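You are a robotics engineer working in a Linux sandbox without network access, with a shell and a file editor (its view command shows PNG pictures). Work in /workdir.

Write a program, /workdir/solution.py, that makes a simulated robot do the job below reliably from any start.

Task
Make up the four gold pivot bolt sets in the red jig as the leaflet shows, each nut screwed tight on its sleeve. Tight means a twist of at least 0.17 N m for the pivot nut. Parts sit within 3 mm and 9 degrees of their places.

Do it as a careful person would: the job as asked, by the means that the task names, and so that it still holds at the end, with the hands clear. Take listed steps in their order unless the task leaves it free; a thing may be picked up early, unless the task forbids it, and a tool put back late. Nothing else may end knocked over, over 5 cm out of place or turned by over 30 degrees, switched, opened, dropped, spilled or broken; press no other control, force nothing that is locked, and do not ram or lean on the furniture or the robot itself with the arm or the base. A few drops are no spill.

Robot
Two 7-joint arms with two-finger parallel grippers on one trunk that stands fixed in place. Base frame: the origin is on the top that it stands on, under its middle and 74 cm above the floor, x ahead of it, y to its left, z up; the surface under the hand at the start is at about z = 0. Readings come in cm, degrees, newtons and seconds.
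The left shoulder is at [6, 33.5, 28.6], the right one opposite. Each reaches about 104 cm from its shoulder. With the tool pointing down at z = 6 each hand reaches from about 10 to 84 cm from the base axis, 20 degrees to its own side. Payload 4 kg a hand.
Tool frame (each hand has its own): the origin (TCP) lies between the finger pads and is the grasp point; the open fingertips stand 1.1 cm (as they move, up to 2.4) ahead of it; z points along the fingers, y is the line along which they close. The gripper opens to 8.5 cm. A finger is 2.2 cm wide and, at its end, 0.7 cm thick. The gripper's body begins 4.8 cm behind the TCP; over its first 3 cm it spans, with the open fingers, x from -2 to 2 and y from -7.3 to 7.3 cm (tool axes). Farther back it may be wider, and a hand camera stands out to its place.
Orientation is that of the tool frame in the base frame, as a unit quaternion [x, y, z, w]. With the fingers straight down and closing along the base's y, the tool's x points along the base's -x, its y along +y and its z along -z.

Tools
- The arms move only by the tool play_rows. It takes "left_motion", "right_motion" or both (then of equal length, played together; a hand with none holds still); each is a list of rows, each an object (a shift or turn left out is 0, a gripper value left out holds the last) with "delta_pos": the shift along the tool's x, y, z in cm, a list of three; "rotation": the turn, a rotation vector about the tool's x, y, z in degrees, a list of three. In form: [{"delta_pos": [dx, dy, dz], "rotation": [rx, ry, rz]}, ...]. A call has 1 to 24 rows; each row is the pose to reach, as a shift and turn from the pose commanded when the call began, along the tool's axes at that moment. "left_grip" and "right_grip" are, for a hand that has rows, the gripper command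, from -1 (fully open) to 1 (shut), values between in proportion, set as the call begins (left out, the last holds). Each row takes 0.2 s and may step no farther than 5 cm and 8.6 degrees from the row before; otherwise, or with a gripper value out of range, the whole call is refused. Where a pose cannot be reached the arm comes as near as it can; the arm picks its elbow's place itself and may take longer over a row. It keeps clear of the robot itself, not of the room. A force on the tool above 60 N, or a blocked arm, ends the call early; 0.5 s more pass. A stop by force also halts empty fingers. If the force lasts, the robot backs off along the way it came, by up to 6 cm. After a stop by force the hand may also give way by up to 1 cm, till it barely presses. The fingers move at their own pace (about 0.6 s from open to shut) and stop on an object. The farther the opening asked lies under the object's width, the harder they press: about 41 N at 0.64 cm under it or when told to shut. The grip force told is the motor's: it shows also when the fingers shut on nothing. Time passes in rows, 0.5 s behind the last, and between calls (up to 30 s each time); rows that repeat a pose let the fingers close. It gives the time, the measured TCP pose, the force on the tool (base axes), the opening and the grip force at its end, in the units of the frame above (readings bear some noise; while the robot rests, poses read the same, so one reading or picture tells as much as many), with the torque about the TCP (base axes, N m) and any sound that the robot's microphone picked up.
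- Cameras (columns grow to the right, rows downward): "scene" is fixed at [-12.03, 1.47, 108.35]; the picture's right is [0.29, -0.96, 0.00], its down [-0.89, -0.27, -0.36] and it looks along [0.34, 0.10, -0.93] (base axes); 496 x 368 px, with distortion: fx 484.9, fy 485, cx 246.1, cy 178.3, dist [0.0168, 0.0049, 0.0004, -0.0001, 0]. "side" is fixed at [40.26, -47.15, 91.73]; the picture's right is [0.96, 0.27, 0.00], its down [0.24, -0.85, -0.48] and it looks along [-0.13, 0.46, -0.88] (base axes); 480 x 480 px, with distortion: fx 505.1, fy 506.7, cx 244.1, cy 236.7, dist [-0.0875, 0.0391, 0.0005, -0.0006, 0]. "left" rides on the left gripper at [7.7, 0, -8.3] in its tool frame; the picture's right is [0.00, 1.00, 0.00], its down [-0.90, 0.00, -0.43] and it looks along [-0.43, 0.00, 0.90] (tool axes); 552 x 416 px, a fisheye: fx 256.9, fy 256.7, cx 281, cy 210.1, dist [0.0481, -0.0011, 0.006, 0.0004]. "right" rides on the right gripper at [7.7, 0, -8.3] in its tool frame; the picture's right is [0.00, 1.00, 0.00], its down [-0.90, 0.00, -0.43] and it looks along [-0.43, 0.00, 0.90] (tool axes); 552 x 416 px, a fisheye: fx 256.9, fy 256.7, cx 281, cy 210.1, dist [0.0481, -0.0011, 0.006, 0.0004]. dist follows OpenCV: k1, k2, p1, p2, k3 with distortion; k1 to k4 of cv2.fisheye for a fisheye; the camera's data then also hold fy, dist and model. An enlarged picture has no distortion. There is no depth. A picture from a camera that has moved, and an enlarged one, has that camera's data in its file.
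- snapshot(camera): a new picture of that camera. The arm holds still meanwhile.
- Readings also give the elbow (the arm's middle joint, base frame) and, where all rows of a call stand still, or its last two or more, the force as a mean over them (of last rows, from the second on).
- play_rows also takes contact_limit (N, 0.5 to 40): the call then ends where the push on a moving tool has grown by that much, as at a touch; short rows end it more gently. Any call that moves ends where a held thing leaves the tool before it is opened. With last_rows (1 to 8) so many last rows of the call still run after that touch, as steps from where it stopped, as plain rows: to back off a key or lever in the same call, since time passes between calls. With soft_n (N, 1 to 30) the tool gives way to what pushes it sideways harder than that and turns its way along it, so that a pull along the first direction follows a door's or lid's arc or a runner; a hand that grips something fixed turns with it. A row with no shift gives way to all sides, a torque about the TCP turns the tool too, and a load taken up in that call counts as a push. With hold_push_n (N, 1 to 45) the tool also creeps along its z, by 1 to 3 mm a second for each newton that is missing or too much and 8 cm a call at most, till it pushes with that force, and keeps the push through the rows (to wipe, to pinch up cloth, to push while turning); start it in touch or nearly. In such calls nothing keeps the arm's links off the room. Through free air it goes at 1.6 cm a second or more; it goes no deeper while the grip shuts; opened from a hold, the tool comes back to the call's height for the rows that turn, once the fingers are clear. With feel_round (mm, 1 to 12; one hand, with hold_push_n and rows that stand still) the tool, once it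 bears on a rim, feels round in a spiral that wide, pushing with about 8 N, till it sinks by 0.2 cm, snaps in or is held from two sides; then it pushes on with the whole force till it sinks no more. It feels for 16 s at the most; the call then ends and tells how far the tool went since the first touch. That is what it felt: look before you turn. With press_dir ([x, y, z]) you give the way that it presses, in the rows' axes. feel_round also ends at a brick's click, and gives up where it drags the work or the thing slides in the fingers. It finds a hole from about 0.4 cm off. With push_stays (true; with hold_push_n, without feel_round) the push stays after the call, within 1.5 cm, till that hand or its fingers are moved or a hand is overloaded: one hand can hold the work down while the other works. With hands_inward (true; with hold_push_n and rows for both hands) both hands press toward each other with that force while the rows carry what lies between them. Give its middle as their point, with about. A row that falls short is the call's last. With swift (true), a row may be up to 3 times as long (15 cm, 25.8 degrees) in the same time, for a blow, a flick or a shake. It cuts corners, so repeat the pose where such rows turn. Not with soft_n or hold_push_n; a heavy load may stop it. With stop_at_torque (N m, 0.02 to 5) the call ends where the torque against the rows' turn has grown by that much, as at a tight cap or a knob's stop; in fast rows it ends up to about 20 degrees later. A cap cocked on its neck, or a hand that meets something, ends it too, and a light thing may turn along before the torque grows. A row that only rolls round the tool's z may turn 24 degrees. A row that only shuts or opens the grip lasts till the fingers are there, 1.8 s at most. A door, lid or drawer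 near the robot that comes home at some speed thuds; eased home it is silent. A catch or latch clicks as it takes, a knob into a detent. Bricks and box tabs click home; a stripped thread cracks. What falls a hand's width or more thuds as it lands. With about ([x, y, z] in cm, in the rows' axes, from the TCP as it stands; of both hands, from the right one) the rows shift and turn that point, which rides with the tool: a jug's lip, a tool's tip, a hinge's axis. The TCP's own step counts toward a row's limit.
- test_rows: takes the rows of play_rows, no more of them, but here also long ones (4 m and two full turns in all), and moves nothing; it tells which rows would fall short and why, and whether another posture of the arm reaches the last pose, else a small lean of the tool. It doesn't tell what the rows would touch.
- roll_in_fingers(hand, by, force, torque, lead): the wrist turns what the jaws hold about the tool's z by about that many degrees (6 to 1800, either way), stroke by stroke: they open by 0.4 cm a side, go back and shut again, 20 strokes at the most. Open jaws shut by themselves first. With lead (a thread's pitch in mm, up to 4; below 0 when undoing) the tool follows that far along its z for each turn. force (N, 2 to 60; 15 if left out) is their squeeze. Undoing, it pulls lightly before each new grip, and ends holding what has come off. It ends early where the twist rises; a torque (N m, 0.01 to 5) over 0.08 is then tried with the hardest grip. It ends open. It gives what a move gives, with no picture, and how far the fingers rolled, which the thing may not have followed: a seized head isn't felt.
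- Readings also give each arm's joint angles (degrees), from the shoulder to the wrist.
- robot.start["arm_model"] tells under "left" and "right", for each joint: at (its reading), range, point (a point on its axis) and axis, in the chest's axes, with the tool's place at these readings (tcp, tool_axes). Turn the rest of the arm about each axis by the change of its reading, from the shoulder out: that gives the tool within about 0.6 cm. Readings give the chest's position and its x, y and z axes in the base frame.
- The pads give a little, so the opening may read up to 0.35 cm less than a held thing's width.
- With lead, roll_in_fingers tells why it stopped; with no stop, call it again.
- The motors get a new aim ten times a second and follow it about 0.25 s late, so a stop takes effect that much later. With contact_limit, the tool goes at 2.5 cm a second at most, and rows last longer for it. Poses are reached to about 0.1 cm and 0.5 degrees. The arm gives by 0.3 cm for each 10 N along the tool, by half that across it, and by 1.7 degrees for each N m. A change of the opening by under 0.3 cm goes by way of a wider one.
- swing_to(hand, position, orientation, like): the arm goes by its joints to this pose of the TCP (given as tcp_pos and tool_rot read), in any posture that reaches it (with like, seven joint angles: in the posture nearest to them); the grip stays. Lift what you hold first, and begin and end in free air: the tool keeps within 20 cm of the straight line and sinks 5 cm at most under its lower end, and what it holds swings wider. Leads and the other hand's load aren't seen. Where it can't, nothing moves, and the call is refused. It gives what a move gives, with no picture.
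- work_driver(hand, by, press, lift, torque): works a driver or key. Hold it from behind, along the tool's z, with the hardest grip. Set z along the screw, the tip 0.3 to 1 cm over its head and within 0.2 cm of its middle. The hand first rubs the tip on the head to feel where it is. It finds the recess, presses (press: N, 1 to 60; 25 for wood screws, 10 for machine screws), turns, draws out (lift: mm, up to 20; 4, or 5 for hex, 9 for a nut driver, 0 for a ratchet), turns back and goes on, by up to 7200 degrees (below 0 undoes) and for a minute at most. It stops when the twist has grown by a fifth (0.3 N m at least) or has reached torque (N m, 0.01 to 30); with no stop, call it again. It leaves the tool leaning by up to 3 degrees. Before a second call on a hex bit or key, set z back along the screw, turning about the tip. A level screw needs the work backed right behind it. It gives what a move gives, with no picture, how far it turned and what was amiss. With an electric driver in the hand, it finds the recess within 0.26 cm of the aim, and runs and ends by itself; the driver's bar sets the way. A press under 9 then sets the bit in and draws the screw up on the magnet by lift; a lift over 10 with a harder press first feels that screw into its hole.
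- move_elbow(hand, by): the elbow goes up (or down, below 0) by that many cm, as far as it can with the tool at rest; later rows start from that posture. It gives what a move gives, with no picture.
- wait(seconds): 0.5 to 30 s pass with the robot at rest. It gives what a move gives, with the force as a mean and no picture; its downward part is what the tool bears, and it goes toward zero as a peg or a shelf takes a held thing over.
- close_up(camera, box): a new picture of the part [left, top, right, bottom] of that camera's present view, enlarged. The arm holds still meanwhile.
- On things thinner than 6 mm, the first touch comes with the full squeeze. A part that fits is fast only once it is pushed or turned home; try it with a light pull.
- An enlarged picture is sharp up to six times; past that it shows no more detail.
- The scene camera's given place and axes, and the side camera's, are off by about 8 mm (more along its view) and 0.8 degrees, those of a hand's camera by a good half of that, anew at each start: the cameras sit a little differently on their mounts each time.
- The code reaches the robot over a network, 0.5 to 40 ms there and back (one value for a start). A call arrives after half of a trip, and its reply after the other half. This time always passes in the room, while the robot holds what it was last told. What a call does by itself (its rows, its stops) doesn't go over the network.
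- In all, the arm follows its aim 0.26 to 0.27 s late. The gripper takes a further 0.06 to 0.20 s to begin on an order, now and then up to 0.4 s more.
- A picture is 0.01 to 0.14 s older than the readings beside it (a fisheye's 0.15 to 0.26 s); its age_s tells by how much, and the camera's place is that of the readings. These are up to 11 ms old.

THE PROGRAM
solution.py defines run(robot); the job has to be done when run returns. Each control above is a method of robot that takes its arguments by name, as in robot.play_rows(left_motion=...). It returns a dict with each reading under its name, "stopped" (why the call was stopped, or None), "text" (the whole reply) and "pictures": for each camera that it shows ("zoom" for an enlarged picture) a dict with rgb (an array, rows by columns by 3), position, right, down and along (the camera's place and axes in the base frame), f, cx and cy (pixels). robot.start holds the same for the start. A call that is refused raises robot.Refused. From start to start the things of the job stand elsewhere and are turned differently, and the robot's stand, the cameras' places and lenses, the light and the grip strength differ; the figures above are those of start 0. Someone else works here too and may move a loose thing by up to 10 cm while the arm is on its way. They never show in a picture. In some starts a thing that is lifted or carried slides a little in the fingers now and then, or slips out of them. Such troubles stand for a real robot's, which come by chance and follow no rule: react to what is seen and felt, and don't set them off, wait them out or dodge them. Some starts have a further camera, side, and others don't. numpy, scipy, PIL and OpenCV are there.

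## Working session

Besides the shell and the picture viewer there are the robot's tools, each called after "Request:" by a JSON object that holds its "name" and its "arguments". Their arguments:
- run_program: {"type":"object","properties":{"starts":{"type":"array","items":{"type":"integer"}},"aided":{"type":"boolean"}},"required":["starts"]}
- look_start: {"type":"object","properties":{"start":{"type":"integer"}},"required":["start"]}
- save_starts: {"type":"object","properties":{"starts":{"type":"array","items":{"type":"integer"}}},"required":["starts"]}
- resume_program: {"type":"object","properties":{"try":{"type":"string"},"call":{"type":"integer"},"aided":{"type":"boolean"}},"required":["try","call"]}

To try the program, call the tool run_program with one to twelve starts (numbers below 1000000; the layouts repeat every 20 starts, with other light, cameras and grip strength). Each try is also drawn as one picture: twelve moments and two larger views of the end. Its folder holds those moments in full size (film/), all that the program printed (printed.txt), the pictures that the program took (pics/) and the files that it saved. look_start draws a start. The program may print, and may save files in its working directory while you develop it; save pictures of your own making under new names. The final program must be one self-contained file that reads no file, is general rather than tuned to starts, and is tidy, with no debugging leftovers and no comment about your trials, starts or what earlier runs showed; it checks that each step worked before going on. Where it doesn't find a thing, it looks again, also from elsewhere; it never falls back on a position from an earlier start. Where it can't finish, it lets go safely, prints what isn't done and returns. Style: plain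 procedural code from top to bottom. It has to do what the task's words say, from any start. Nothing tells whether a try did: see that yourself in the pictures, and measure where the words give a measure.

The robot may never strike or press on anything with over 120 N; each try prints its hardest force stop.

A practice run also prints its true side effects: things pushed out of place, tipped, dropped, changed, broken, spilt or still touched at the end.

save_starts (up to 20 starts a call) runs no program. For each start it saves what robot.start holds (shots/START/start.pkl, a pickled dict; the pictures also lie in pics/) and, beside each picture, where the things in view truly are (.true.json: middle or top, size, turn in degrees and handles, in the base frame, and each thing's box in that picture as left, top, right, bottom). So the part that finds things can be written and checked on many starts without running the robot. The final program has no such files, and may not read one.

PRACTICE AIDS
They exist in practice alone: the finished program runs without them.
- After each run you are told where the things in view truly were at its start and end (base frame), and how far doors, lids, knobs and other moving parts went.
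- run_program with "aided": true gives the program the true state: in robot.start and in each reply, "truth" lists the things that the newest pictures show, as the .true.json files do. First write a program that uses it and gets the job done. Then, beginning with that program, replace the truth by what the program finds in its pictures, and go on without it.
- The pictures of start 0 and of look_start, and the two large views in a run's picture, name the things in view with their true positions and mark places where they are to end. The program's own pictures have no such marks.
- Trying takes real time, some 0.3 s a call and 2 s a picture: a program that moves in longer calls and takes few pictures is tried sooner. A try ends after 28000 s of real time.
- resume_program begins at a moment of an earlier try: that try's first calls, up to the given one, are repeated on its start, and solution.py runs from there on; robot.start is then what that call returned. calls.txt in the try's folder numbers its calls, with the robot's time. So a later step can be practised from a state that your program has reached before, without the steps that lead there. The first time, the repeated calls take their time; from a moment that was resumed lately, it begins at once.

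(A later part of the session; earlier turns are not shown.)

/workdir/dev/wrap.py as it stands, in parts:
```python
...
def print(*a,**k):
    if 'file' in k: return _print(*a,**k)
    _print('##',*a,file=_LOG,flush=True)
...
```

Request:
{"name": "run_program", "arguments": {"starts": [79,80,81,82,83,84,85,86,87,88,89,90], "aided": false}}

```text
start 79: the program ran to its end; ended at 1584 s after 927 calls; force stops 0; side effects: none; picture: runs/017_start79/film.png
truly, at the start (base frame, cm): long pivot bolt middle [31.5, 30.4, 4.5], turned 11.0 degrees; pivot washer middle [28.4, -14.6, 2.8], turned -65.0 degrees; black sleeve middle [34.0, 25.3, 3.2], turned -86.0 degrees; short pivot bolt middle [10.1, 19.2, 3.3], turned -2.0 degrees; pivot washer middle [30.7, -19.5, 2.8], turned -65.0 degrees; white sleeve middle [40.7, 9.7, 1.9], turned -18.0 degrees; short pivot bolt middle [39.4, 19.3, 3.3], turned -23.0 degrees; pivot washer middle [32.9, -24.4, 2.8], turned -65.0 degrees; white sleeve middle [34.7, 1.5, 1.9], turned 15.0 degrees; long pivot bolt middle [15.7, 35.9, 4.5], turned 142.0 degrees; pivot washer middle [35.2, -29.3, 2.8], turned -65.0 degrees; black sleeve middle [49.7, 43.4, 3.2], turned 172.0 degrees; pivot nut middle [61.7, -20.0, 0.7], turned 168.0 degrees; pivot nut middle [16.0, 5.7, 0.7], turned -109.0 degrees; pivot nut middle [9.5, 3.7, 0.7], turned 76.0 degrees; pivot nut middle [40.3, -7.2, 0.7], turned 121.0 degrees
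truly, at the end (base frame, cm): long pivot bolt middle [29.0, -3.9, 5.3], turned -33.0 degrees; pivot washer middle [29.0, 2.7, 1.9], turned -51.0 degrees; black sleeve middle [28.9, 15.9, 5.3], turned 177.0 degrees; short pivot bolt middle [29.0, 9.3, 4.1], turned -33.0 degrees; pivot washer middle [29.0, 9.3, 1.9], turned -103.0 degrees; white sleeve middle [29.0, 2.7, 4.0], turned 19.0 degrees; short pivot bolt middle [29.0, 2.7, 4.1], turned -33.0 degrees; pivot washer middle [29.0, 15.9, 1.9], turned -105.0 degrees; white sleeve middle [29.0, 9.3, 4.0], turned 98.0 degrees; long pivot bolt middle [29.0, 15.9, 5.3], turned 147.0 degrees; pivot washer middle [29.0, -4.0, 1.9], turned -106.0 degrees; black sleeve middle [29.0, -4.0, 5.3], turned 132.0 degrees; pivot nut middle [29.0, 9.3, 6.6], turned 165.0 degrees; pivot nut middle [29.0, 2.7, 6.6], turned -19.0 degrees; pivot nut middle [29.0, 15.9, 9.1], turned -72.0 degrees; pivot nut middle [29.0, -3.9, 9.1], turned 152.0 degrees
Set 3: the right hand was stopped on its way up (stopped in row 7 (right hand): the held thing left the tool; the commanded pose is now the measured one).
Set 1: the nut holds 0.28 N m.
Set 2: the nut holds 0.30 N m.
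Set 3: the nut holds 0.29 N m.
Set 4: the nut holds 0.30 N m.
Set 1 is made up and tight.
Set 2 is made up and tight.
Set 3 is made up and tight.
Set 4 is made up and tight.

start 80: the program ran to its end; ended at 1748 s after 1045 calls; force stops 0; side effects: none; picture: runs/017_start80/film.png
truly, at the start (base frame, cm): long pivot bolt middle [25.8, 35.0, 4.5], turned 147.0 degrees; pivot washer middle [30.3, -14.0, 2.8], turned -99.0 degrees; black sleeve middle [33.2, 31.3, 3.2], turned -73.0 degrees; short pivot bolt middle [34.3, 15.2, 3.3], turned -52.0 degrees; pivot washer middle [29.4, -19.3, 2.8], turned -99.0 degrees; white sleeve middle [6.7, -11.6, 1.9], turned 88.0 degrees; short pivot bolt middle [14.8, 28.1, 3.3], turned -132.0 degrees; pivot washer middle [28.6, -24.7, 2.8], turned -99.0 degrees; white sleeve middle [47.2, -27.8, 1.9], turned -70.0 degrees; long pivot bolt middle [24.9, 41.2, 4.5], turned -46.0 degrees; pivot washer middle [27.7, -30.0, 2.8], turned -99.0 degrees; black sleeve middle [41.4, 13.6, 3.2], turned 107.0 degrees; pivot nut middle [15.1, -9.6, 0.7], turned -172.0 degrees; pivot nut middle [39.2, -17.4, 0.7], turned 51.0 degrees; pivot nut middle [18.2, 0.2, 0.7], turned -165.0 degrees; pivot nut middle [8.5, -23.6, 0.7], turned -29.0 degrees
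truly, at the end (base frame, cm): long pivot bolt middle [29.0, 1.1, 5.3], turned 27.0 degrees; black sleeve middle [29.0, 20.9, 5.3], turned -97.0 degrees; short pivot bolt middle [29.0, 7.7, 4.1], turned 27.0 degrees; pivot washer middle [29.0, 20.9, 1.9], turned -115.0 degrees; white sleeve middle [29.0, 14.3, 4.0], turned -144.0 degrees; short pivot bolt middle [29.0, 14.3, 4.1], turned 27.0 degrees; pivot washer middle [29.0, 14.3, 1.9], turned -88.0 degrees; white sleeve middle [29.0, 7.7, 4.0], turned -3.0 degrees; long pivot bolt middle [29.0, 20.9, 5.3], turned -33.0 degrees; pivot washer middle [29.0, 1.1, 1.9], turned -86.0 degrees; black sleeve middle [29.0, 1.1, 5.3], turned 83.0 degrees; pivot nut middle [29.0, 7.7, 6.6], turned -64.0 degrees; pivot nut middle [29.0, 1.1, 9.1], turned 48.0 degrees; pivot nut middle [29.0, 20.9, 9.1], turned 48.0 degrees; pivot nut middle [29.0, 14.3, 6.6], turned -132.0 degrees; size twenty-four bolt middle [30.5, -50.1, 3.4], turned -90.0 degrees
Set 1: the nut holds 0.29 N m.
Set 2: the nut holds 0.27 N m.
Set 3: the left hand was stopped on its way up (stopped in row 2 (left hand): the held thing left the tool; the commanded pose is now the measured one).
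Set 3: the right hand was stopped on its way up (stopped in row 7 (right hand): the held thing left the tool; the commanded pose is now the measured one).
Set 3: the nut holds 0.26 N m.
Set 4: the fingers did not close on the nut.
Set 4: the nut holds 0.26 N m.
Set 1 is made up and tight.
Set 2 is made up and tight.
Set 3 is made up and tight.
Set 4 is made up and tight.

start 81: the program ran to its end; ended at 1374 s after 806 calls; force stops 0; side effects: none; picture: runs/017_start81/film.png
truly, at the start (base frame, cm): long pivot bolt middle [20.6, 8.6, 4.5], turned 141.0 degrees; pivot washer middle [35.9, -24.6, 2.8], turned -92.0 degrees; black sleeve middle [20.0, 48.4, 3.2], turned 58.0 degrees; short pivot bolt middle [27.5, 22.0, 3.3], turned 121.0 degrees; pivot washer middle [35.7, -30.0, 2.8], turned -92.0 degrees; white sleeve middle [35.4, -15.9, 1.9], turned -180.0 degrees; short pivot bolt middle [21.0, -0.3, 3.3], turned 25.0 degrees; pivot washer middle [35.5, -35.4, 2.8], turned -92.0 degrees; white sleeve middle [10.9, -16.0, 1.9], turned 84.0 degrees; long pivot bolt middle [9.4, 15.7, 4.5], turned -104.0 degrees; pivot washer middle [35.3, -40.8, 2.8], turned -92.0 degrees; black sleeve middle [45.8, 27.8, 3.2], turned -156.0 degrees; pivot nut middle [12.1, 8.6, 0.7], turned 96.0 degrees; pivot nut middle [51.7, -43.0, 0.7], turned 45.0 degrees; pivot nut middle [40.9, 2.2, 0.7], turned -145.0 degrees; pivot nut middle [22.3, -19.0, 0.7], turned 11.0 degrees
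truly, at the end (base frame, cm): long pivot bolt middle [29.0, -8.9, 5.3], turned 87.0 degrees; pivot washer middle [29.0, -8.9, 1.9], turned -99.0 degrees; black sleeve middle [29.0, 10.9, 5.3], turned -55.0 degrees; short pivot bolt middle [29.0, -2.3, 4.1], turned 87.0 degrees; pivot washer middle [29.0, 4.3, 1.9], turned -99.0 degrees; white sleeve middle [29.0, 4.2, 4.0], turned 141.0 degrees; short pivot bolt middle [29.0, 4.3, 4.1], turned 87.0 degrees; pivot washer middle [29.0, 10.9, 1.9], turned -113.0 degrees; white sleeve middle [29.0, -2.3, 4.0], turned 34.0 degrees; long pivot bolt middle [29.0, 10.9, 5.3], turned -153.0 degrees; pivot washer middle [29.0, -2.3, 1.9], turned 71.0 degrees; black sleeve middle [29.0, -8.9, 5.3], turned 120.0 degrees; pivot nut middle [29.0, 10.9, 9.1], turned 45.0 degrees; pivot nut middle [29.0, -2.3, 6.6], turned 157.0 degrees; pivot nut middle [29.0, 4.3, 6.6], turned 161.0 degrees; pivot nut middle [29.0, -8.9, 9.1], turned 100.0 degrees
Set 1: the nut holds 0.26 N m.
Set 2: the nut holds 0.26 N m.
Set 3: the nut holds 0.26 N m.
Set 4: the nut holds 0.26 N m.
Set 1 is made up and tight.
Set 2 is made up and tight.
Set 3 is made up and tight.
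Set 4 is made up and tight.

start 82: the program ran to its end; ended at 2665 s after 1573 calls; force stops 0; side effects: none; picture: runs/017_start82/film.png
truly, at the start (base frame, cm): long pivot bolt middle [15.4, -1.9, 4.5], turned 161.0 degrees; pivot washer middle [35.6, -27.7, 2.8], turned -118.0 degrees; black sleeve middle [18.1, 30.9, 3.2], turned -41.0 degrees; short pivot bolt middle [42.9, 42.5, 3.3], turned -154.0 degrees; pivot washer middle [33.1, -32.5, 2.8], turned -118.0 degrees; white sleeve middle [36.9, -11.6, 1.9], turned 13.0 degrees; short pivot bolt middle [12.9, 9.0, 3.3], turned -14.0 degrees; pivot washer middle [30.5, -37.2, 2.8], turned -118.0 degrees; white sleeve middle [41.7, -12.9, 1.9], turned 176.0 degrees; long pivot bolt middle [28.6, 20.2, 4.5], turned 0.0 degrees; pivot washer middle [28.0, -42.0, 2.8], turned -118.0 degrees; black sleeve middle [35.8, 32.9, 3.2], turned -53.0 degrees; pivot nut middle [35.7, -5.3, 0.7], turned -166.0 degrees; pivot nut middle [16.1, -30.5, 0.7], turned 129.0 degrees; pivot nut middle [43.6, -23.4, 0.7], turned -167.0 degrees; pivot nut middle [54.3, -45.4, 0.7], turned 73.0 degrees
truly, at the end (base frame, cm): long pivot bolt middle [29.0, -13.9, 5.3], turned 147.0 degrees; pivot washer middle [29.0, -13.9, 1.9], turned -108.0 degrees; black sleeve middle [29.0, -14.0, 5.3], turned 71.0 degrees; white sleeve middle [29.1, -0.7, 4.0], turned 110.0 degrees; short pivot bolt middle [29.0, -0.7, 4.1], turned 27.0 degrees; pivot washer middle [29.0, -0.7, 1.9], turned -81.0 degrees; white sleeve middle [29.0, -7.3, 4.0], turned 94.0 degrees; long pivot bolt middle [29.0, 5.9, 5.3], turned 147.0 degrees; pivot washer middle [29.1, 5.9, 1.9], turned -94.0 degrees; black sleeve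 middle [29.0, 5.9, 5.3], turned 111.0 degrees; pivot nut middle [29.0, -0.7, 6.6], turned -22.0 degrees; pivot nut middle [29.0, 5.9, 9.1], turned 101.0 degrees; pivot nut middle [29.0, -13.9, 9.1], turned 38.0 degrees; pivot nut middle [29.0, -7.3, 6.6], turned -149.0 degrees; size sixteen bolt middle [30.5, -55.5, 2.7], turned -90.0 degrees; size ten bolt middle [30.5, -59.9, 2.3], turned -90.0 degrees
Set 4: the long bolt has left the fingers.
Set 4: the right hand was stopped on its way (stopped (right hand): the held thing left the tool; the commanded pose is now the measured one).
Set 4: the long bolt has left the fingers.
Set 3: the short bolt no longer sits in its pocket.
Set 1: the left hand was stopped on its way (stopped (left hand): the held thing left the tool; the commanded pose is now the measured one).
Set 4: the right hand was stopped on its way up (stopped in row 3 (right hand): the held thing left the tool; the commanded pose is now the measured one).
Set 4: the right hand was stopped on its way (stopped (right hand): the held thing left the tool; the commanded pose is now the measured one).
Set 1: the nut holds 0.30 N m.
Set 2: the nut holds 0.27 N m.
Set 3: the nut holds 0.27 N m.
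Set 4: the nut holds 0.26 N m.
Set 1 is made up and tight.
Set 2 is made up and tight.
Set 3 is made up and tight.
Set 4 is made up and tight.

start 83: the program ran to its end; ended at 1562 s after 925 calls; force stops 0; side effects: none; picture: runs/017_start83/film.png
truly, at the start (base frame, cm): long pivot bolt middle [48.9, 29.6, 4.5], turned -18.0 degrees; pivot washer middle [41.8, -13.5, 2.8], turned -96.0 degrees; black sleeve middle [24.2, 8.0, 3.2], turned -29.0 degrees; short pivot bolt middle [40.2, 19.4, 3.3], turned 160.0 degrees; pivot washer middle [41.2, -18.9, 2.8], turned -96.0 degrees; white sleeve middle [22.2, -21.6, 1.9], turned -118.0 degrees; short pivot bolt middle [32.3, 32.4, 3.3], turned -56.0 degrees; pivot washer middle [40.7, -24.3, 2.8], turned -96.0 degrees; white sleeve middle [25.6, -14.5, 1.9], turned -146.0 degrees; long pivot bolt middle [43.0, 5.0, 4.5], turned -49.0 degrees; pivot washer middle [40.2, -29.6, 2.8], turned -96.0 degrees; black sleeve middle [28.8, 45.6, 3.2], turned 149.0 degrees; pivot nut middle [15.3, -38.3, 0.7], turned 107.0 degrees; pivot nut middle [53.4, -31.6, 0.7], turned -124.0 degrees; pivot nut middle [59.1, -33.0, 0.7], turned -135.0 degrees; pivot nut middle [10.9, -15.3, 0.7], turned 79.0 degrees
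truly, at the end (base frame, cm): long pivot bolt middle [34.0, 10.9, 5.3], turned -93.0 degrees; pivot washer middle [34.0, -8.9, 1.9], turned -105.0 degrees; black sleeve middle [34.0, -8.9, 5.3], turned -52.0 degrees; short pivot bolt middle [34.0, -2.3, 4.1], turned 87.0 degrees; pivot washer middle [34.0, 4.3, 1.9], turned -105.0 degrees; white sleeve middle [34.0, -2.3, 4.0], turned -119.0 degrees; short pivot bolt middle [34.0, 4.3, 4.1], turned -93.0 degrees; pivot washer middle [34.0, 10.9, 1.9], turned -106.0 degrees; white sleeve middle [34.0, 4.3, 4.0], turned -111.0 degrees; long pivot bolt middle [34.0, -8.9, 5.3], turned -33.0 degrees; pivot washer middle [34.0, -2.3, 1.9], turned -105.0 degrees; black sleeve middle [34.0, 10.9, 5.3], turned 65.0 degrees; pivot nut middle [34.0, 10.9, 9.1], turned -82.0 degrees; pivot nut middle [34.0, 4.3, 6.6], turned 35.0 degrees; pivot nut middle [34.0, -2.3, 6.6], turned 29.0 degrees; pivot nut middle [34.0, -8.9, 9.1], turned 165.0 degrees
Set 1: the left hand was stopped on its way up (stopped in row 3 (left hand): the held thing left the tool; the commanded pose is now the measured one).
Set 1: the nut holds 0.27 N m.
Set 2: the nut holds 0.26 N m.
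Set 3: the nut holds 0.27 N m.
Set 4: the nut holds 0.28 N m.
Set 1 is made up and tight.
Set 2 is made up and tight.
Set 3 is made up and tight.
Set 4 is made up and tight.

start 84: the program ran to its end; ended at 1587 s after 912 calls; force stops 0; side effects: none; picture: runs/017_start84/film.png
truly, at the start (base frame, cm): long pivot bolt middle [34.8, 36.0, 4.5], turned 160.0 degrees; pivot washer middle [42.7, -22.6, 2.8], turned -87.0 degrees; black sleeve middle [27.9, 1.9, 3.2], turned 49.0 degrees; short pivot bolt middle [43.6, -14.6, 3.3], turned 73.0 degrees; pivot washer middle [42.9, -28.0, 2.8], turned -87.0 degrees; white sleeve middle [24.1, -11.8, 1.9], turned 82.0 degrees; short pivot bolt middle [17.1, -0.8, 3.3], turned 34.0 degrees; pivot washer middle [43.1, -33.4, 2.8], turned -87.0 degrees; white sleeve middle [21.8, -40.0, 1.9], turned 10.0 degrees; long pivot bolt middle [23.7, 36.6, 4.5], turned -59.0 degrees; pivot washer middle [43.4, -38.8, 2.8], turned -87.0 degrees; black sleeve middle [27.9, 20.0, 3.2], turned 65.0 degrees; pivot nut middle [53.8, -35.3, 0.7], turned 102.0 degrees; pivot nut middle [23.2, -0.3, 0.7], turned 0.0 degrees; pivot nut middle [14.1, -20.9, 0.7], turned -18.0 degrees; pivot nut middle [17.3, -9.3, 0.7], turned -36.0 degrees
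truly, at the end (base frame, cm): long pivot bolt middle [34.0, 5.9, 5.3], turned 87.0 degrees; pivot washer middle [34.0, -13.9, 1.9], turned -104.0 degrees; black sleeve middle [34.0, 5.8, 5.3], turned 129.0 degrees; short pivot bolt middle [34.0, -7.3, 4.1], turned 87.0 degrees; pivot washer middle [34.0, 5.9, 1.9], turned 72.0 degrees; white sleeve middle [34.0, -7.3, 4.0], turned 28.0 degrees; short pivot bolt middle [34.0, -0.7, 4.1], turned -33.0 degrees; pivot washer middle [34.1, -0.7, 1.9], turned -79.0 degrees; white sleeve middle [34.0, -0.7, 4.0], turned -149.0 degrees; long pivot bolt middle [34.0, -13.9, 5.3], turned 147.0 degrees; pivot washer middle [34.0, -7.3, 1.9], turned -93.0 degrees; black sleeve middle [34.0, -13.9, 5.3], turned 31.0 degrees; pivot nut middle [34.0, -7.3, 6.6], turned -154.0 degrees; pivot nut middle [34.0, -0.7, 6.6], turned -28.0 degrees; pivot nut middle [34.0, 5.9, 9.1], turned -3.0 degrees; pivot nut middle [34.0, -13.9, 9.1], turned -77.0 degrees
Set 1: the left hand was stopped on its way (stopped (left hand): the held thing left the tool; the commanded pose is now the measured one).
Set 1: the nut holds 0.28 N m.
Set 2: the nut holds 0.27 N m.
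Set 3: the nut holds 0.26 N m.
Set 4: the nut holds 0.27 N m.
Set 1 is made up and tight.
Set 2 is made up and tight.
Set 3 is made up and tight.
Set 4 is made up and tight.

start 85: the program ran to its end; ended at 1483 s after 896 calls; force stops 0; side effects: none; picture: runs/017_start85/film.png
truly, at the start (base frame, cm): long pivot bolt middle [11.0, 5.8, 4.5], turned -73.0 degrees; pivot washer middle [32.5, -9.9, 2.8], turned -98.0 degrees; black sleeve middle [33.0, 14.7, 3.2], turned 39.0 degrees; short pivot bolt middle [34.6, -2.7, 3.3], turned -94.0 degrees; pivot washer middle [31.8, -15.3, 2.8], turned -98.0 degrees; white sleeve middle [29.6, -38.7, 1.9], turned 48.0 degrees; short pivot bolt middle [33.7, 39.9, 3.3], turned -21.0 degrees; pivot washer middle [31.0, -20.6, 2.8], turned -98.0 degrees; white sleeve middle [35.1, -43.4, 1.9], turned 176.0 degrees; long pivot bolt middle [32.7, 9.4, 4.5], turned 114.0 degrees; pivot washer middle [30.3, -25.9, 2.8], turned -98.0 degrees; black sleeve middle [20.9, 24.7, 3.2], turned -165.0 degrees; pivot nut middle [23.0, -17.9, 0.7], turned 87.0 degrees; pivot nut middle [32.6, 3.9, 0.7], turned 106.0 degrees; pivot nut middle [15.4, -25.0, 0.7], turned 79.0 degrees; pivot nut middle [52.5, -31.3, 0.7], turned 93.0 degrees
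truly, at the end (base frame, cm): long pivot bolt middle [24.0, 15.9, 5.3], turned -33.0 degrees; pivot washer middle [24.0, -3.9, 1.9], turned -87.0 degrees; black sleeve middle [24.0, 15.9, 5.3], turned -14.0 degrees; short pivot bolt middle [24.0, 2.7, 4.1], turned -93.0 degrees; pivot washer middle [24.1, 9.3, 1.9], turned -90.0 degrees; white sleeve middle [24.0, 9.3, 4.0], turned 71.0 degrees; short pivot bolt middle [24.0, 9.3, 4.1], turned -153.0 degrees; pivot washer middle [24.0, 15.9, 1.9], turned -107.0 degrees; white sleeve middle [24.0, 2.7, 4.0], turned -85.0 degrees; long pivot bolt middle [24.0, -3.9, 5.3], turned 87.0 degrees; pivot washer middle [24.1, 2.7, 1.9], turned -104.0 degrees; black sleeve middle [24.0, -3.9, 5.3], turned 171.0 degrees; pivot nut middle [24.0, 9.3, 6.6], turned 110.0 degrees; pivot nut middle [24.0, 2.7, 6.6], turned -134.0 degrees; pivot nut middle [24.0, 15.9, 9.1], turned -128.0 degrees; pivot nut middle [24.0, -3.9, 9.1], turned 101.0 degrees
Set 1: the right hand was stopped on its way up (stopped in row 3 (right hand): the held thing left the tool; the commanded pose is now the measured one).
Set 1: the nut holds 0.27 N m.
Set 2: the nut holds 0.32 N m.
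Set 3: the nut holds 0.27 N m.
Set 4: the nut holds 0.26 N m.
Set 1 is made up and tight.
Set 2 is made up and tight.
Set 3 is made up and tight.
Set 4 is made up and tight.

start 86: the program ran to its end; ended at 1515 s after 875 calls; force stops 0; side effects: none; picture: runs/017_start86/film.png
truly, at the start (base frame, cm): long pivot bolt middle [43.8, 3.8, 4.5], turned -176.0 degrees; pivot washer middle [37.5, -22.5, 2.8], turned -69.0 degrees; black sleeve middle [46.4, 10.2, 3.2], turned 78.0 degrees; short pivot bolt middle [15.4, 4.5, 3.3], turned -146.0 degrees; pivot washer middle [39.4, -27.5, 2.8], turned -69.0 degrees; white sleeve middle [23.6, -19.0, 1.9], turned 173.0 degrees; short pivot bolt middle [47.3, 26.0, 3.3], turned -102.0 degrees; pivot washer middle [41.3, -32.6, 2.8], turned -69.0 degrees; white sleeve middle [24.7, -7.2, 1.9], turned -52.0 degrees; long pivot bolt middle [37.0, 37.1, 4.5], turned -82.0 degrees; pivot washer middle [43.2, -37.6, 2.8], turned -69.0 degrees; black sleeve middle [21.8, 12.0, 3.2], turned 118.0 degrees; pivot nut middle [38.7, 8.4, 0.7], turned -171.0 degrees; pivot nut middle [42.0, -47.7, 0.7], turned 175.0 degrees; pivot nut middle [33.4, -46.3, 0.7], turned 51.0 degrees; pivot nut middle [17.3, -39.3, 0.7], turned -8.0 degrees
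truly, at the end (base frame, cm): long pivot bolt middle [34.0, -13.9, 5.3], turned 147.0 degrees; pivot washer middle [34.0, -14.0, 1.9], turned -90.0 degrees; black sleeve middle [34.0, 5.9, 5.3], turned 37.0 degrees; short pivot bolt middle [34.0, -7.3, 4.1], turned -93.0 degrees; pivot washer middle [34.0, -7.3, 1.9], turned -88.0 degrees; white sleeve middle [34.0, -7.3, 4.0], turned 149.0 degrees; short pivot bolt middle [34.0, -0.7, 4.1], turned -153.0 degrees; pivot washer middle [34.0, -0.7, 1.9], turned -87.0 degrees; white sleeve middle [34.0, -0.7, 4.0], turned 31.0 degrees; long pivot bolt middle [34.0, 5.9, 5.3], turned -153.0 degrees; pivot washer middle [34.0, 5.9, 1.9], turned 71.0 degrees; black sleeve middle [34.0, -13.9, 5.3], turned 95.0 degrees; pivot nut middle [34.0, -0.7, 6.6], turned 172.0 degrees; pivot nut middle [34.0, -13.9, 9.1], turned -164.0 degrees; pivot nut middle [34.0, -7.3, 6.6], turned -155.0 degrees; pivot nut middle [34.0, 5.9, 9.1], turned 154.0 degrees
Set 1: the nut holds 0.30 N m.
Set 2: the nut holds 0.26 N m.
Set 3: the nut holds 0.26 N m.
Set 4: the nut holds 0.28 N m.
Set 1 is made up and tight.
Set 2 is made up and tight.
Set 3 is made up and tight.
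Set 4 is made up and tight.

start 87: the program ran to its end; ended at 1420 s after 817 calls; force stops 0; side effects: none; picture: runs/017_start87/film.png
truly, at the start (base frame, cm): long pivot bolt middle [46.0, -4.7, 4.5], turned 123.0 degrees; pivot washer middle [35.0, -28.3, 2.8], turned -101.0 degrees; black sleeve middle [24.4, 32.8, 3.2], turned -141.0 degrees; short pivot bolt middle [12.1, 17.8, 3.3], turned 119.0 degrees; pivot washer middle [34.0, -33.6, 2.8], turned -101.0 degrees; white sleeve middle [23.7, -0.6, 1.9], turned -121.0 degrees; short pivot bolt middle [47.7, 2.1, 3.3], turned -112.0 degrees; pivot washer middle [32.9, -38.9, 2.8], turned -101.0 degrees; white sleeve middle [16.5, -40.6, 1.9], turned 90.0 degrees; long pivot bolt middle [29.2, 24.8, 4.5], turned 159.0 degrees; pivot washer middle [31.9, -44.2, 2.8], turned -101.0 degrees; black sleeve middle [30.3, 15.1, 3.2], turned 170.0 degrees; pivot nut middle [40.7, -21.4, 0.7], turned 146.0 degrees; pivot nut middle [41.7, -15.0, 0.7], turned 116.0 degrees; pivot nut middle [45.4, -47.2, 0.7], turned 69.0 degrees; pivot nut middle [22.1, -17.3, 0.7], turned -104.0 degrees
truly, at the end (base frame, cm): long pivot bolt middle [34.0, -13.9, 5.3], turned 87.0 degrees; pivot washer middle [34.0, -13.9, 1.9], turned -89.0 degrees; black sleeve middle [34.1, 5.9, 5.3], turned -135.0 degrees; short pivot bolt middle [34.0, -0.7, 4.1], turned 147.0 degrees; pivot washer middle [34.0, 5.9, 1.9], turned -74.0 degrees; white sleeve middle [34.1, -7.3, 4.0], turned -173.0 degrees; short pivot bolt middle [34.0, -7.3, 4.1], turned -153.0 degrees; pivot washer middle [34.0, -0.7, 1.9], turned -89.0 degrees; white sleeve middle [34.0, -0.7, 4.0], turned -54.0 degrees; long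 pivot bolt middle [34.0, 5.9, 5.3], turned 87.0 degrees; pivot washer middle [34.0, -7.3, 1.9], turned -91.0 degrees; black sleeve middle [34.0, -13.9, 5.3], turned 132.0 degrees; pivot nut middle [34.0, -0.7, 6.6], turned -27.0 degrees; pivot nut middle [34.0, 5.9, 9.1], turned -83.0 degrees; pivot nut middle [34.0, -7.3, 6.6], turned -154.0 degrees; pivot nut middle [34.0, -13.9, 9.1], turned -16.0 degrees
Set 1: the nut holds 0.27 N m.
Set 2: the nut holds 0.29 N m.
Set 3: the nut holds 0.26 N m.
Set 4: the nut holds 0.27 N m.
Set 1 is made up and tight.
Set 2 is made up and tight.
Set 3 is made up and tight.
Set 4 is made up and tight.

start 88: the program ran to its end; ended at 1388 s after 812 calls; force stops 0; side effects: none; picture: runs/017_start88/film.png
truly, at the start (base frame, cm): long pivot bolt middle [36.2, 8.0, 4.5], turned 136.0 degrees; pivot washer middle [38.1, -22.1, 2.8], turned -99.0 degrees; black sleeve middle [35.5, 40.3, 3.2], turned 97.0 degrees; short pivot bolt middle [34.2, 23.5, 3.3], turned -139.0 degrees; pivot washer middle [37.3, -27.4, 2.8], turned -99.0 degrees; white sleeve middle [17.8, -10.5, 1.9], turned 64.0 degrees; short pivot bolt middle [35.8, 29.1, 3.3], turned -56.0 degrees; pivot washer middle [36.5, -32.8, 2.8], turned -99.0 degrees; white sleeve middle [35.4, -11.2, 1.9], turned 92.0 degrees; long pivot bolt middle [17.2, 23.6, 4.5], turned 104.0 degrees; pivot washer middle [35.7, -38.1, 2.8], turned -99.0 degrees; black sleeve middle [31.0, 42.1, 3.2], turned -11.0 degrees; pivot nut middle [41.6, 14.1, 0.7], turned -118.0 degrees; pivot nut middle [17.6, -3.7, 0.7], turned -82.0 degrees; pivot nut middle [20.6, -21.0, 0.7], turned 6.0 degrees; pivot nut middle [53.4, -30.4, 0.7], turned 76.0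 degrees
truly, at the end (base frame, cm): long pivot bolt middle [29.0, -8.9, 5.3], turned 147.0 degrees; pivot washer middle [29.0, -2.3, 1.9], turned -88.0 degrees; black sleeve middle [29.0, -9.0, 5.3], turned 13.0 degrees; short pivot bolt middle [29.0, 4.3, 4.1], turned 147.0 degrees; pivot washer middle [29.0, 10.9, 1.9], turned -73.0 degrees; white sleeve middle [29.0, -2.3, 4.0], turned 69.0 degrees; short pivot bolt middle [29.0, -2.3, 4.1], turned 147.0 degrees; pivot washer middle [29.0, 4.3, 1.9], turned -74.0 degrees; white sleeve middle [29.0, 4.3, 4.0], turned 7.0 degrees; long pivot bolt middle [29.0, 10.9, 5.3], turned 27.0 degrees; pivot washer middle [29.0, -8.9, 1.9], turned -69.0 degrees; black sleeve middle [29.1, 10.9, 5.3], turned -95.0 degrees; pivot nut middle [29.0, 4.3, 6.6], turned -130.0 degrees; pivot nut middle [29.0, -2.3, 6.6], turned -14.0 degrees; pivot nut middle [29.0, -8.9, 9.1], turned 101.0 degrees; pivot nut middle [29.0, 10.9, 9.1], turned -17.0 degrees
Set 1: the nut holds 0.31 N m.
Set 2: the nut holds 0.26 N m.
Set 3: the nut holds 0.30 N m.
Set 4: the nut holds 0.32 N m.
Set 1 is made up and tight.
Set 2 is made up and tight.
Set 3 is made up and tight.
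Set 4 is made up and tight.

start 89: the program ran to its end; ended at 1431 s after 825 calls; force stops 0; side effects: none; picture: runs/017_start89/film.png
truly, at the start (base frame, cm): long pivot bolt middle [13.1, 12.8, 4.5], turned 118.0 degrees; pivot washer middle [39.6, -21.5, 2.8], turned -90.0 degrees; black sleeve middle [32.3, 23.0, 3.2], turned -67.0 degrees; short pivot bolt middle [20.4, 35.6, 3.3], turned 73.0 degrees; pivot washer middle [39.6, -26.9, 2.8], turned -90.0 degrees; white sleeve middle [39.9, -2.6, 1.9], turned -58.0 degrees; short pivot bolt middle [34.0, -4.0, 3.3], turned 13.0 degrees; pivot washer middle [39.5, -32.3, 2.8], turned -90.0 degrees; white sleeve middle [46.6, -34.3, 1.9], turned 148.0 degrees; long pivot bolt middle [23.0, 16.5, 4.5], turned -91.0 degrees; pivot washer middle [39.5, -37.7, 2.8], turned -90.0 degrees; black sleeve middle [30.8, 35.6, 3.2], turned -112.0 degrees; pivot nut middle [57.1, -37.3, 0.7], turned 111.0 degrees; pivot nut middle [24.4, -18.3, 0.7], turned 106.0 degrees; pivot nut middle [22.4, -30.0, 0.7], turned 1.0 degrees; pivot nut middle [32.7, -24.5, 0.7], turned 94.0 degrees
truly, at the end (base frame, cm): long pivot bolt middle [29.0, -8.9, 5.3], turned 87.0 degrees; pivot washer middle [28.9, -8.9, 1.9], turned -94.0 degrees; black sleeve middle [29.0, -8.8, 5.3], turned -129.0 degrees; short pivot bolt middle [29.0, 4.3, 4.1], turned -153.0 degrees; pivot washer middle [29.0, 4.3, 1.9], turned -97.0 degrees; white sleeve middle [29.0, -2.3, 4.0], turned 24.0 degrees; short pivot bolt middle [29.0, -2.3, 4.1], turned 87.0 degrees; pivot washer middle [29.0, 10.9, 1.9], turned -94.0 degrees; white sleeve middle [29.0, 4.3, 4.0], turned -129.0 degrees; long pivot bolt middle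 [29.0, 10.9, 5.3], turned -93.0 degrees; pivot washer middle [29.0, -2.3, 1.9], turned 83.0 degrees; black sleeve middle [29.0, 10.9, 5.3], turned 124.0 degrees; pivot nut middle [29.0, 4.3, 6.6], turned -18.0 degrees; pivot nut middle [29.0, -2.3, 6.6], turned -134.0 degrees; pivot nut middle [29.0, -8.9, 9.1], turned 108.0 degrees; pivot nut middle [29.0, 10.9, 9.1], turned -137.0 degrees
Set 1: the nut holds 0.29 N m.
Set 2: the nut holds 0.26 N m.
Set 3: the nut holds 0.28 N m.
Set 4: the nut holds 0.34 N m.
Set 1 is made up and tight.
Set 2 is made up and tight.
Set 3 is made up and tight.
Set 4 is made up and tight.

start 90: the program ran to its end; ended at 1399 s after 814 calls; force stops 0; side effects: none; picture: runs/017_start90/film.png
truly, at the start (base frame, cm): long pivot bolt middle [41.9, -14.1, 4.5], turned 28.0 degrees; pivot washer middle [38.6, -24.4, 2.8], turned -94.0 degrees; black sleeve middle [30.2, 27.1, 3.2], turned 5.0 degrees; short pivot bolt middle [47.4, 24.7, 3.3], turned 116.0 degrees; pivot washer middle [38.2, -29.7, 2.8], turned -94.0 degrees; white sleeve middle [47.7, -16.1, 1.9], turned -110.0 degrees; short pivot bolt middle [41.0, 2.4, 3.3], turned 155.0 degrees; pivot washer middle [37.8, -35.1, 2.8], turned -94.0 degrees; white sleeve middle [22.5, -6.8, 1.9], turned -145.0 degrees; long pivot bolt middle [43.5, -5.6, 4.5], turned 98.0 degrees; pivot washer middle [37.4, -40.5, 2.8], turned -94.0 degrees; black sleeve middle [25.3, 10.6, 3.2], turned 32.0 degrees; pivot nut middle [44.0, 9.8, 0.7], turned 22.0 degrees; pivot nut middle [32.4, -17.6, 0.7], turned 159.0 degrees; pivot nut middle [21.5, -22.2, 0.7], turned -33.0 degrees; pivot nut middle [22.6, -16.2, 0.7], turned -146.0 degrees
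truly, at the end (base frame, cm): long pivot bolt middle [34.0, 10.9, 5.3], turned 27.0 degrees; pivot washer middle [34.1, -8.9, 1.9], turned -101.0 degrees; black sleeve middle [34.1, 10.9, 5.3], turned -63.0 degrees; short pivot bolt middle [34.0, 4.3, 4.1], turned 27.0 degrees; pivot washer middle [34.0, 4.3, 1.9], turned -102.0 degrees; white sleeve middle [34.0, 4.3, 4.0], turned 164.0 degrees; short pivot bolt middle [34.0, -2.3, 4.1], turned -153.0 degrees; pivot washer middle [34.0, 10.9, 1.9], turned -102.0 degrees; white sleeve middle [34.0, -2.3, 4.0], turned 177.0 degrees; long pivot bolt middle [34.0, -8.9, 5.3], turned 87.0 degrees; pivot washer middle [34.0, -2.3, 1.9], turned 78.0 degrees; black sleeve middle [34.0, -8.9, 5.3], turned -38.0 degrees; pivot nut middle [34.0, -8.9, 9.1], turned 23.0 degrees; pivot nut middle [34.0, 10.9, 9.1], turned -55.0 degrees; pivot nut middle [34.0, 4.3, 6.6], turned 56.0 degrees; pivot nut middle [34.0, -2.3, 6.6], turned -9.0 degrees
Set 1: the nut holds 0.31 N m.
Set 2: the nut holds 0.34 N m.
Set 3: the nut holds 0.29 N m.
Set 4: the nut holds 0.27 N m.
Set 1 is made up and tight.
Set 2 is made up and tight.
Set 3 is made up and tight.
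Set 4 is made up and tight.
```

```bash
cd /workdir && wc -l solution.py && python -c "import ast,sys; ast.parse(open('solution.py').read()); print('parses')" && grep -nE "open\(|pickle|imwrite|DEV|truth|np\.load|\.save\(" solution.py; ls runs | tail -15; ls runs/017_start82; cat runs/017_start82/printed.txt; echo ------; cat runs/017_start80/printed.txt
```

```text
1627 solution.py
parses
015_start77
015_start78
016_start77
017_start79
017_start80
017_start81
017_start82
017_start83
017_start84
017_start85
017_start86
017_start87
017_start88
017_start89
017_start90
calls.txt
film
film.png
pics
printed.txt
solution.py
Set 4: the long bolt has left the fingers.
Set 4: the right hand was stopped on its way (stopped (right hand): the held thing left the tool; the commanded pose is now the measured one).
Set 4: the long bolt has left the fingers.
Set 3: the short bolt no longer sits in its pocket.
Set 1: the left hand was stopped on its way (stopped (left hand): the held thing left the tool; the commanded pose is now the measured one).
Set 4: the right hand was stopped on its way up (stopped in row 3 (right hand): the held thing left the tool; the commanded pose is now the measured one).
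Set 4: the right hand was stopped on its way (stopped (right hand): the held thing left the tool; the commanded pose is now the measured one).
Set 1: the nut holds 0.30 N m.
Set 2: the nut holds 0.27 N m.
Set 3: the nut holds 0.27 N m.
Set 4: the nut holds 0.26 N m.
Set 1 is made up and tight.
Set 2 is made up and tight.
Set 3 is made up and tight.
Set 4 is made up and tight.
------
Set 1: the nut holds 0.29 N m.
Set 2: the nut holds 0.27 N m.
Set 3: the left hand was stopped on its way up (stopped in row 2 (left hand): the held thing left the tool; the commanded pose is now the measured one).
Set 3: the right hand was stopped on its way up (stopped in row 7 (right hand): the held thing left the tool; the commanded pose is now the measured one).
Set 3: the nut holds 0.26 N m.
Set 4: the fingers did not close on the nut.
Set 4: the nut holds 0.26 N m.
Set 1 is made up and tight.
Set 2 is made up and tight.
Set 3 is made up and tight.
Set 4 is made up and tight.
```

View /workdir/runs/017_start80/film.png

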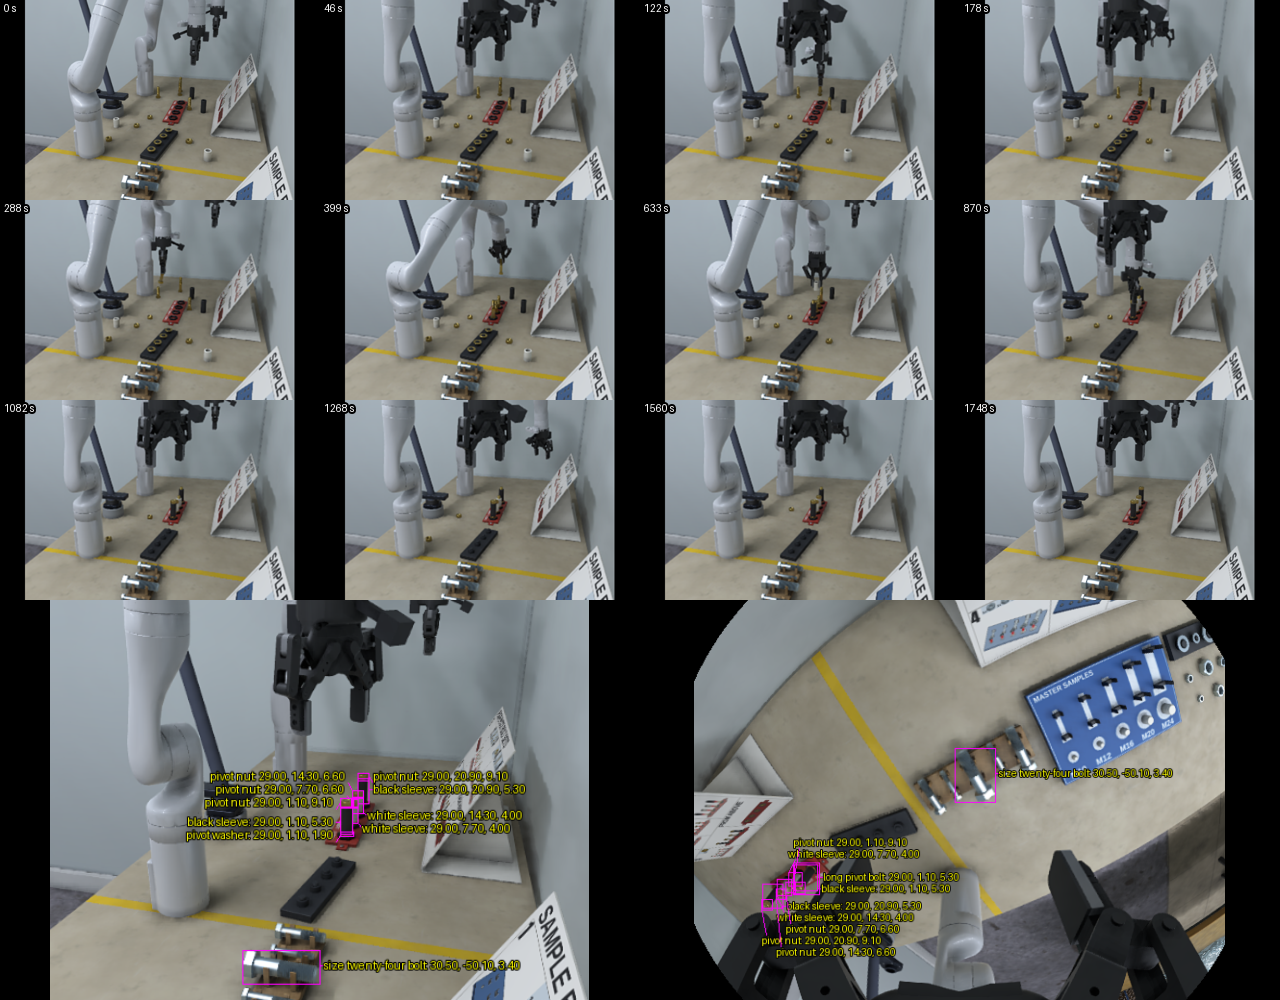

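View /workdir/runs/017_start82/film.png

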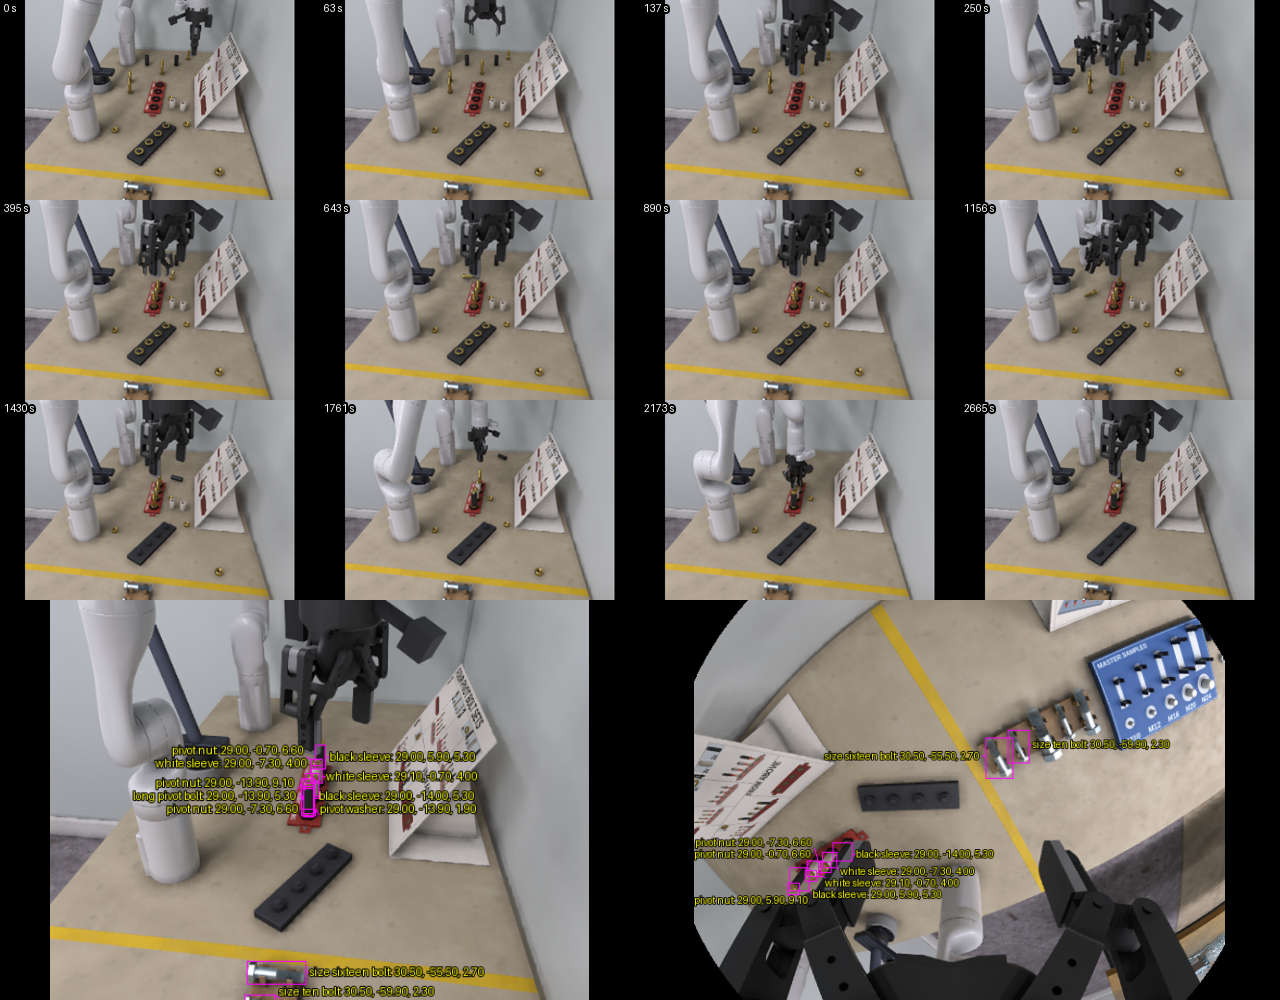

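```bash
cd /workdir && cmp solution.py runs/017_start82/solution.py && echo "same file as tested"; ls runs/017_start82/film; head -3 runs/017_start82/calls.txt | cut -c1-250; grep -n -i -E "left the tool|thud|stopped" runs/017_start82/calls.txt | cut -c1-260 | head -40; echo; for d in runs/017_start*; do echo "$d: $(grep -c 'made up and tight' $d/printed.txt) sets; $(grep -cE 'left the (tool|fingers)' $d/printed.txt) slips; $(grep -oE '[0-9]\.[0-9]+ N m' $d/printed.txt | tr '\n' ' ')"; done; cat runs/017_start*/printed.txt | grep -vE "made up and tight|nut holds|left the (tool|fingers)"
```

```text
same file as tested
00_0s.png
01_63s.png
02_137s.png
03_250s.png
04_395s.png
05_643s.png
06_890s.png
07_1156s.png
08_1430s.png
09_1761s.png
10_2173s.png
11_2665s.png
1 1.2 s play_rows
2 8.9 s swing_to
3 10.2 s play_rows

runs/017_start79: 4 sets; 1 slips; 0.28 N m 0.30 N m 0.29 N m 0.30 N m 
runs/017_start80: 4 sets; 2 slips; 0.29 N m 0.27 N m 0.26 N m 0.26 N m 
runs/017_start81: 4 sets; 0 slips; 0.26 N m 0.26 N m 0.26 N m 0.26 N m 
runs/017_start82: 4 sets; 6 slips; 0.30 N m 0.27 N m 0.27 N m 0.26 N m 
runs/017_start83: 4 sets; 1 slips; 0.27 N m 0.26 N m 0.27 N m 0.28 N m 
runs/017_start84: 4 sets; 1 slips; 0.28 N m 0.27 N m 0.26 N m 0.27 N m 
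runs/017_start85: 4 sets; 1 slips; 0.27 N m 0.32 N m 0.27 N m 0.26 N m 
runs/017_start86: 4 sets; 0 slips; 0.30 N m 0.26 N m 0.26 N m 0.28 N m 
runs/017_start87: 4 sets; 0 slips; 0.27 N m 0.29 N m 0.26 N m 0.27 N m 
runs/017_start88: 4 sets; 0 slips; 0.31 N m 0.26 N m 0.30 N m 0.32 N m 
runs/017_start89: 4 sets; 0 slips; 0.29 N m 0.26 N m 0.28 N m 0.34 N m 
runs/017_start90: 4 sets; 0 slips; 0.31 N m 0.34 N m 0.29 N m 0.27 N m 
Set 4: the fingers did not close on the nut.
Set 3: the short bolt no longer sits in its pocket.
```

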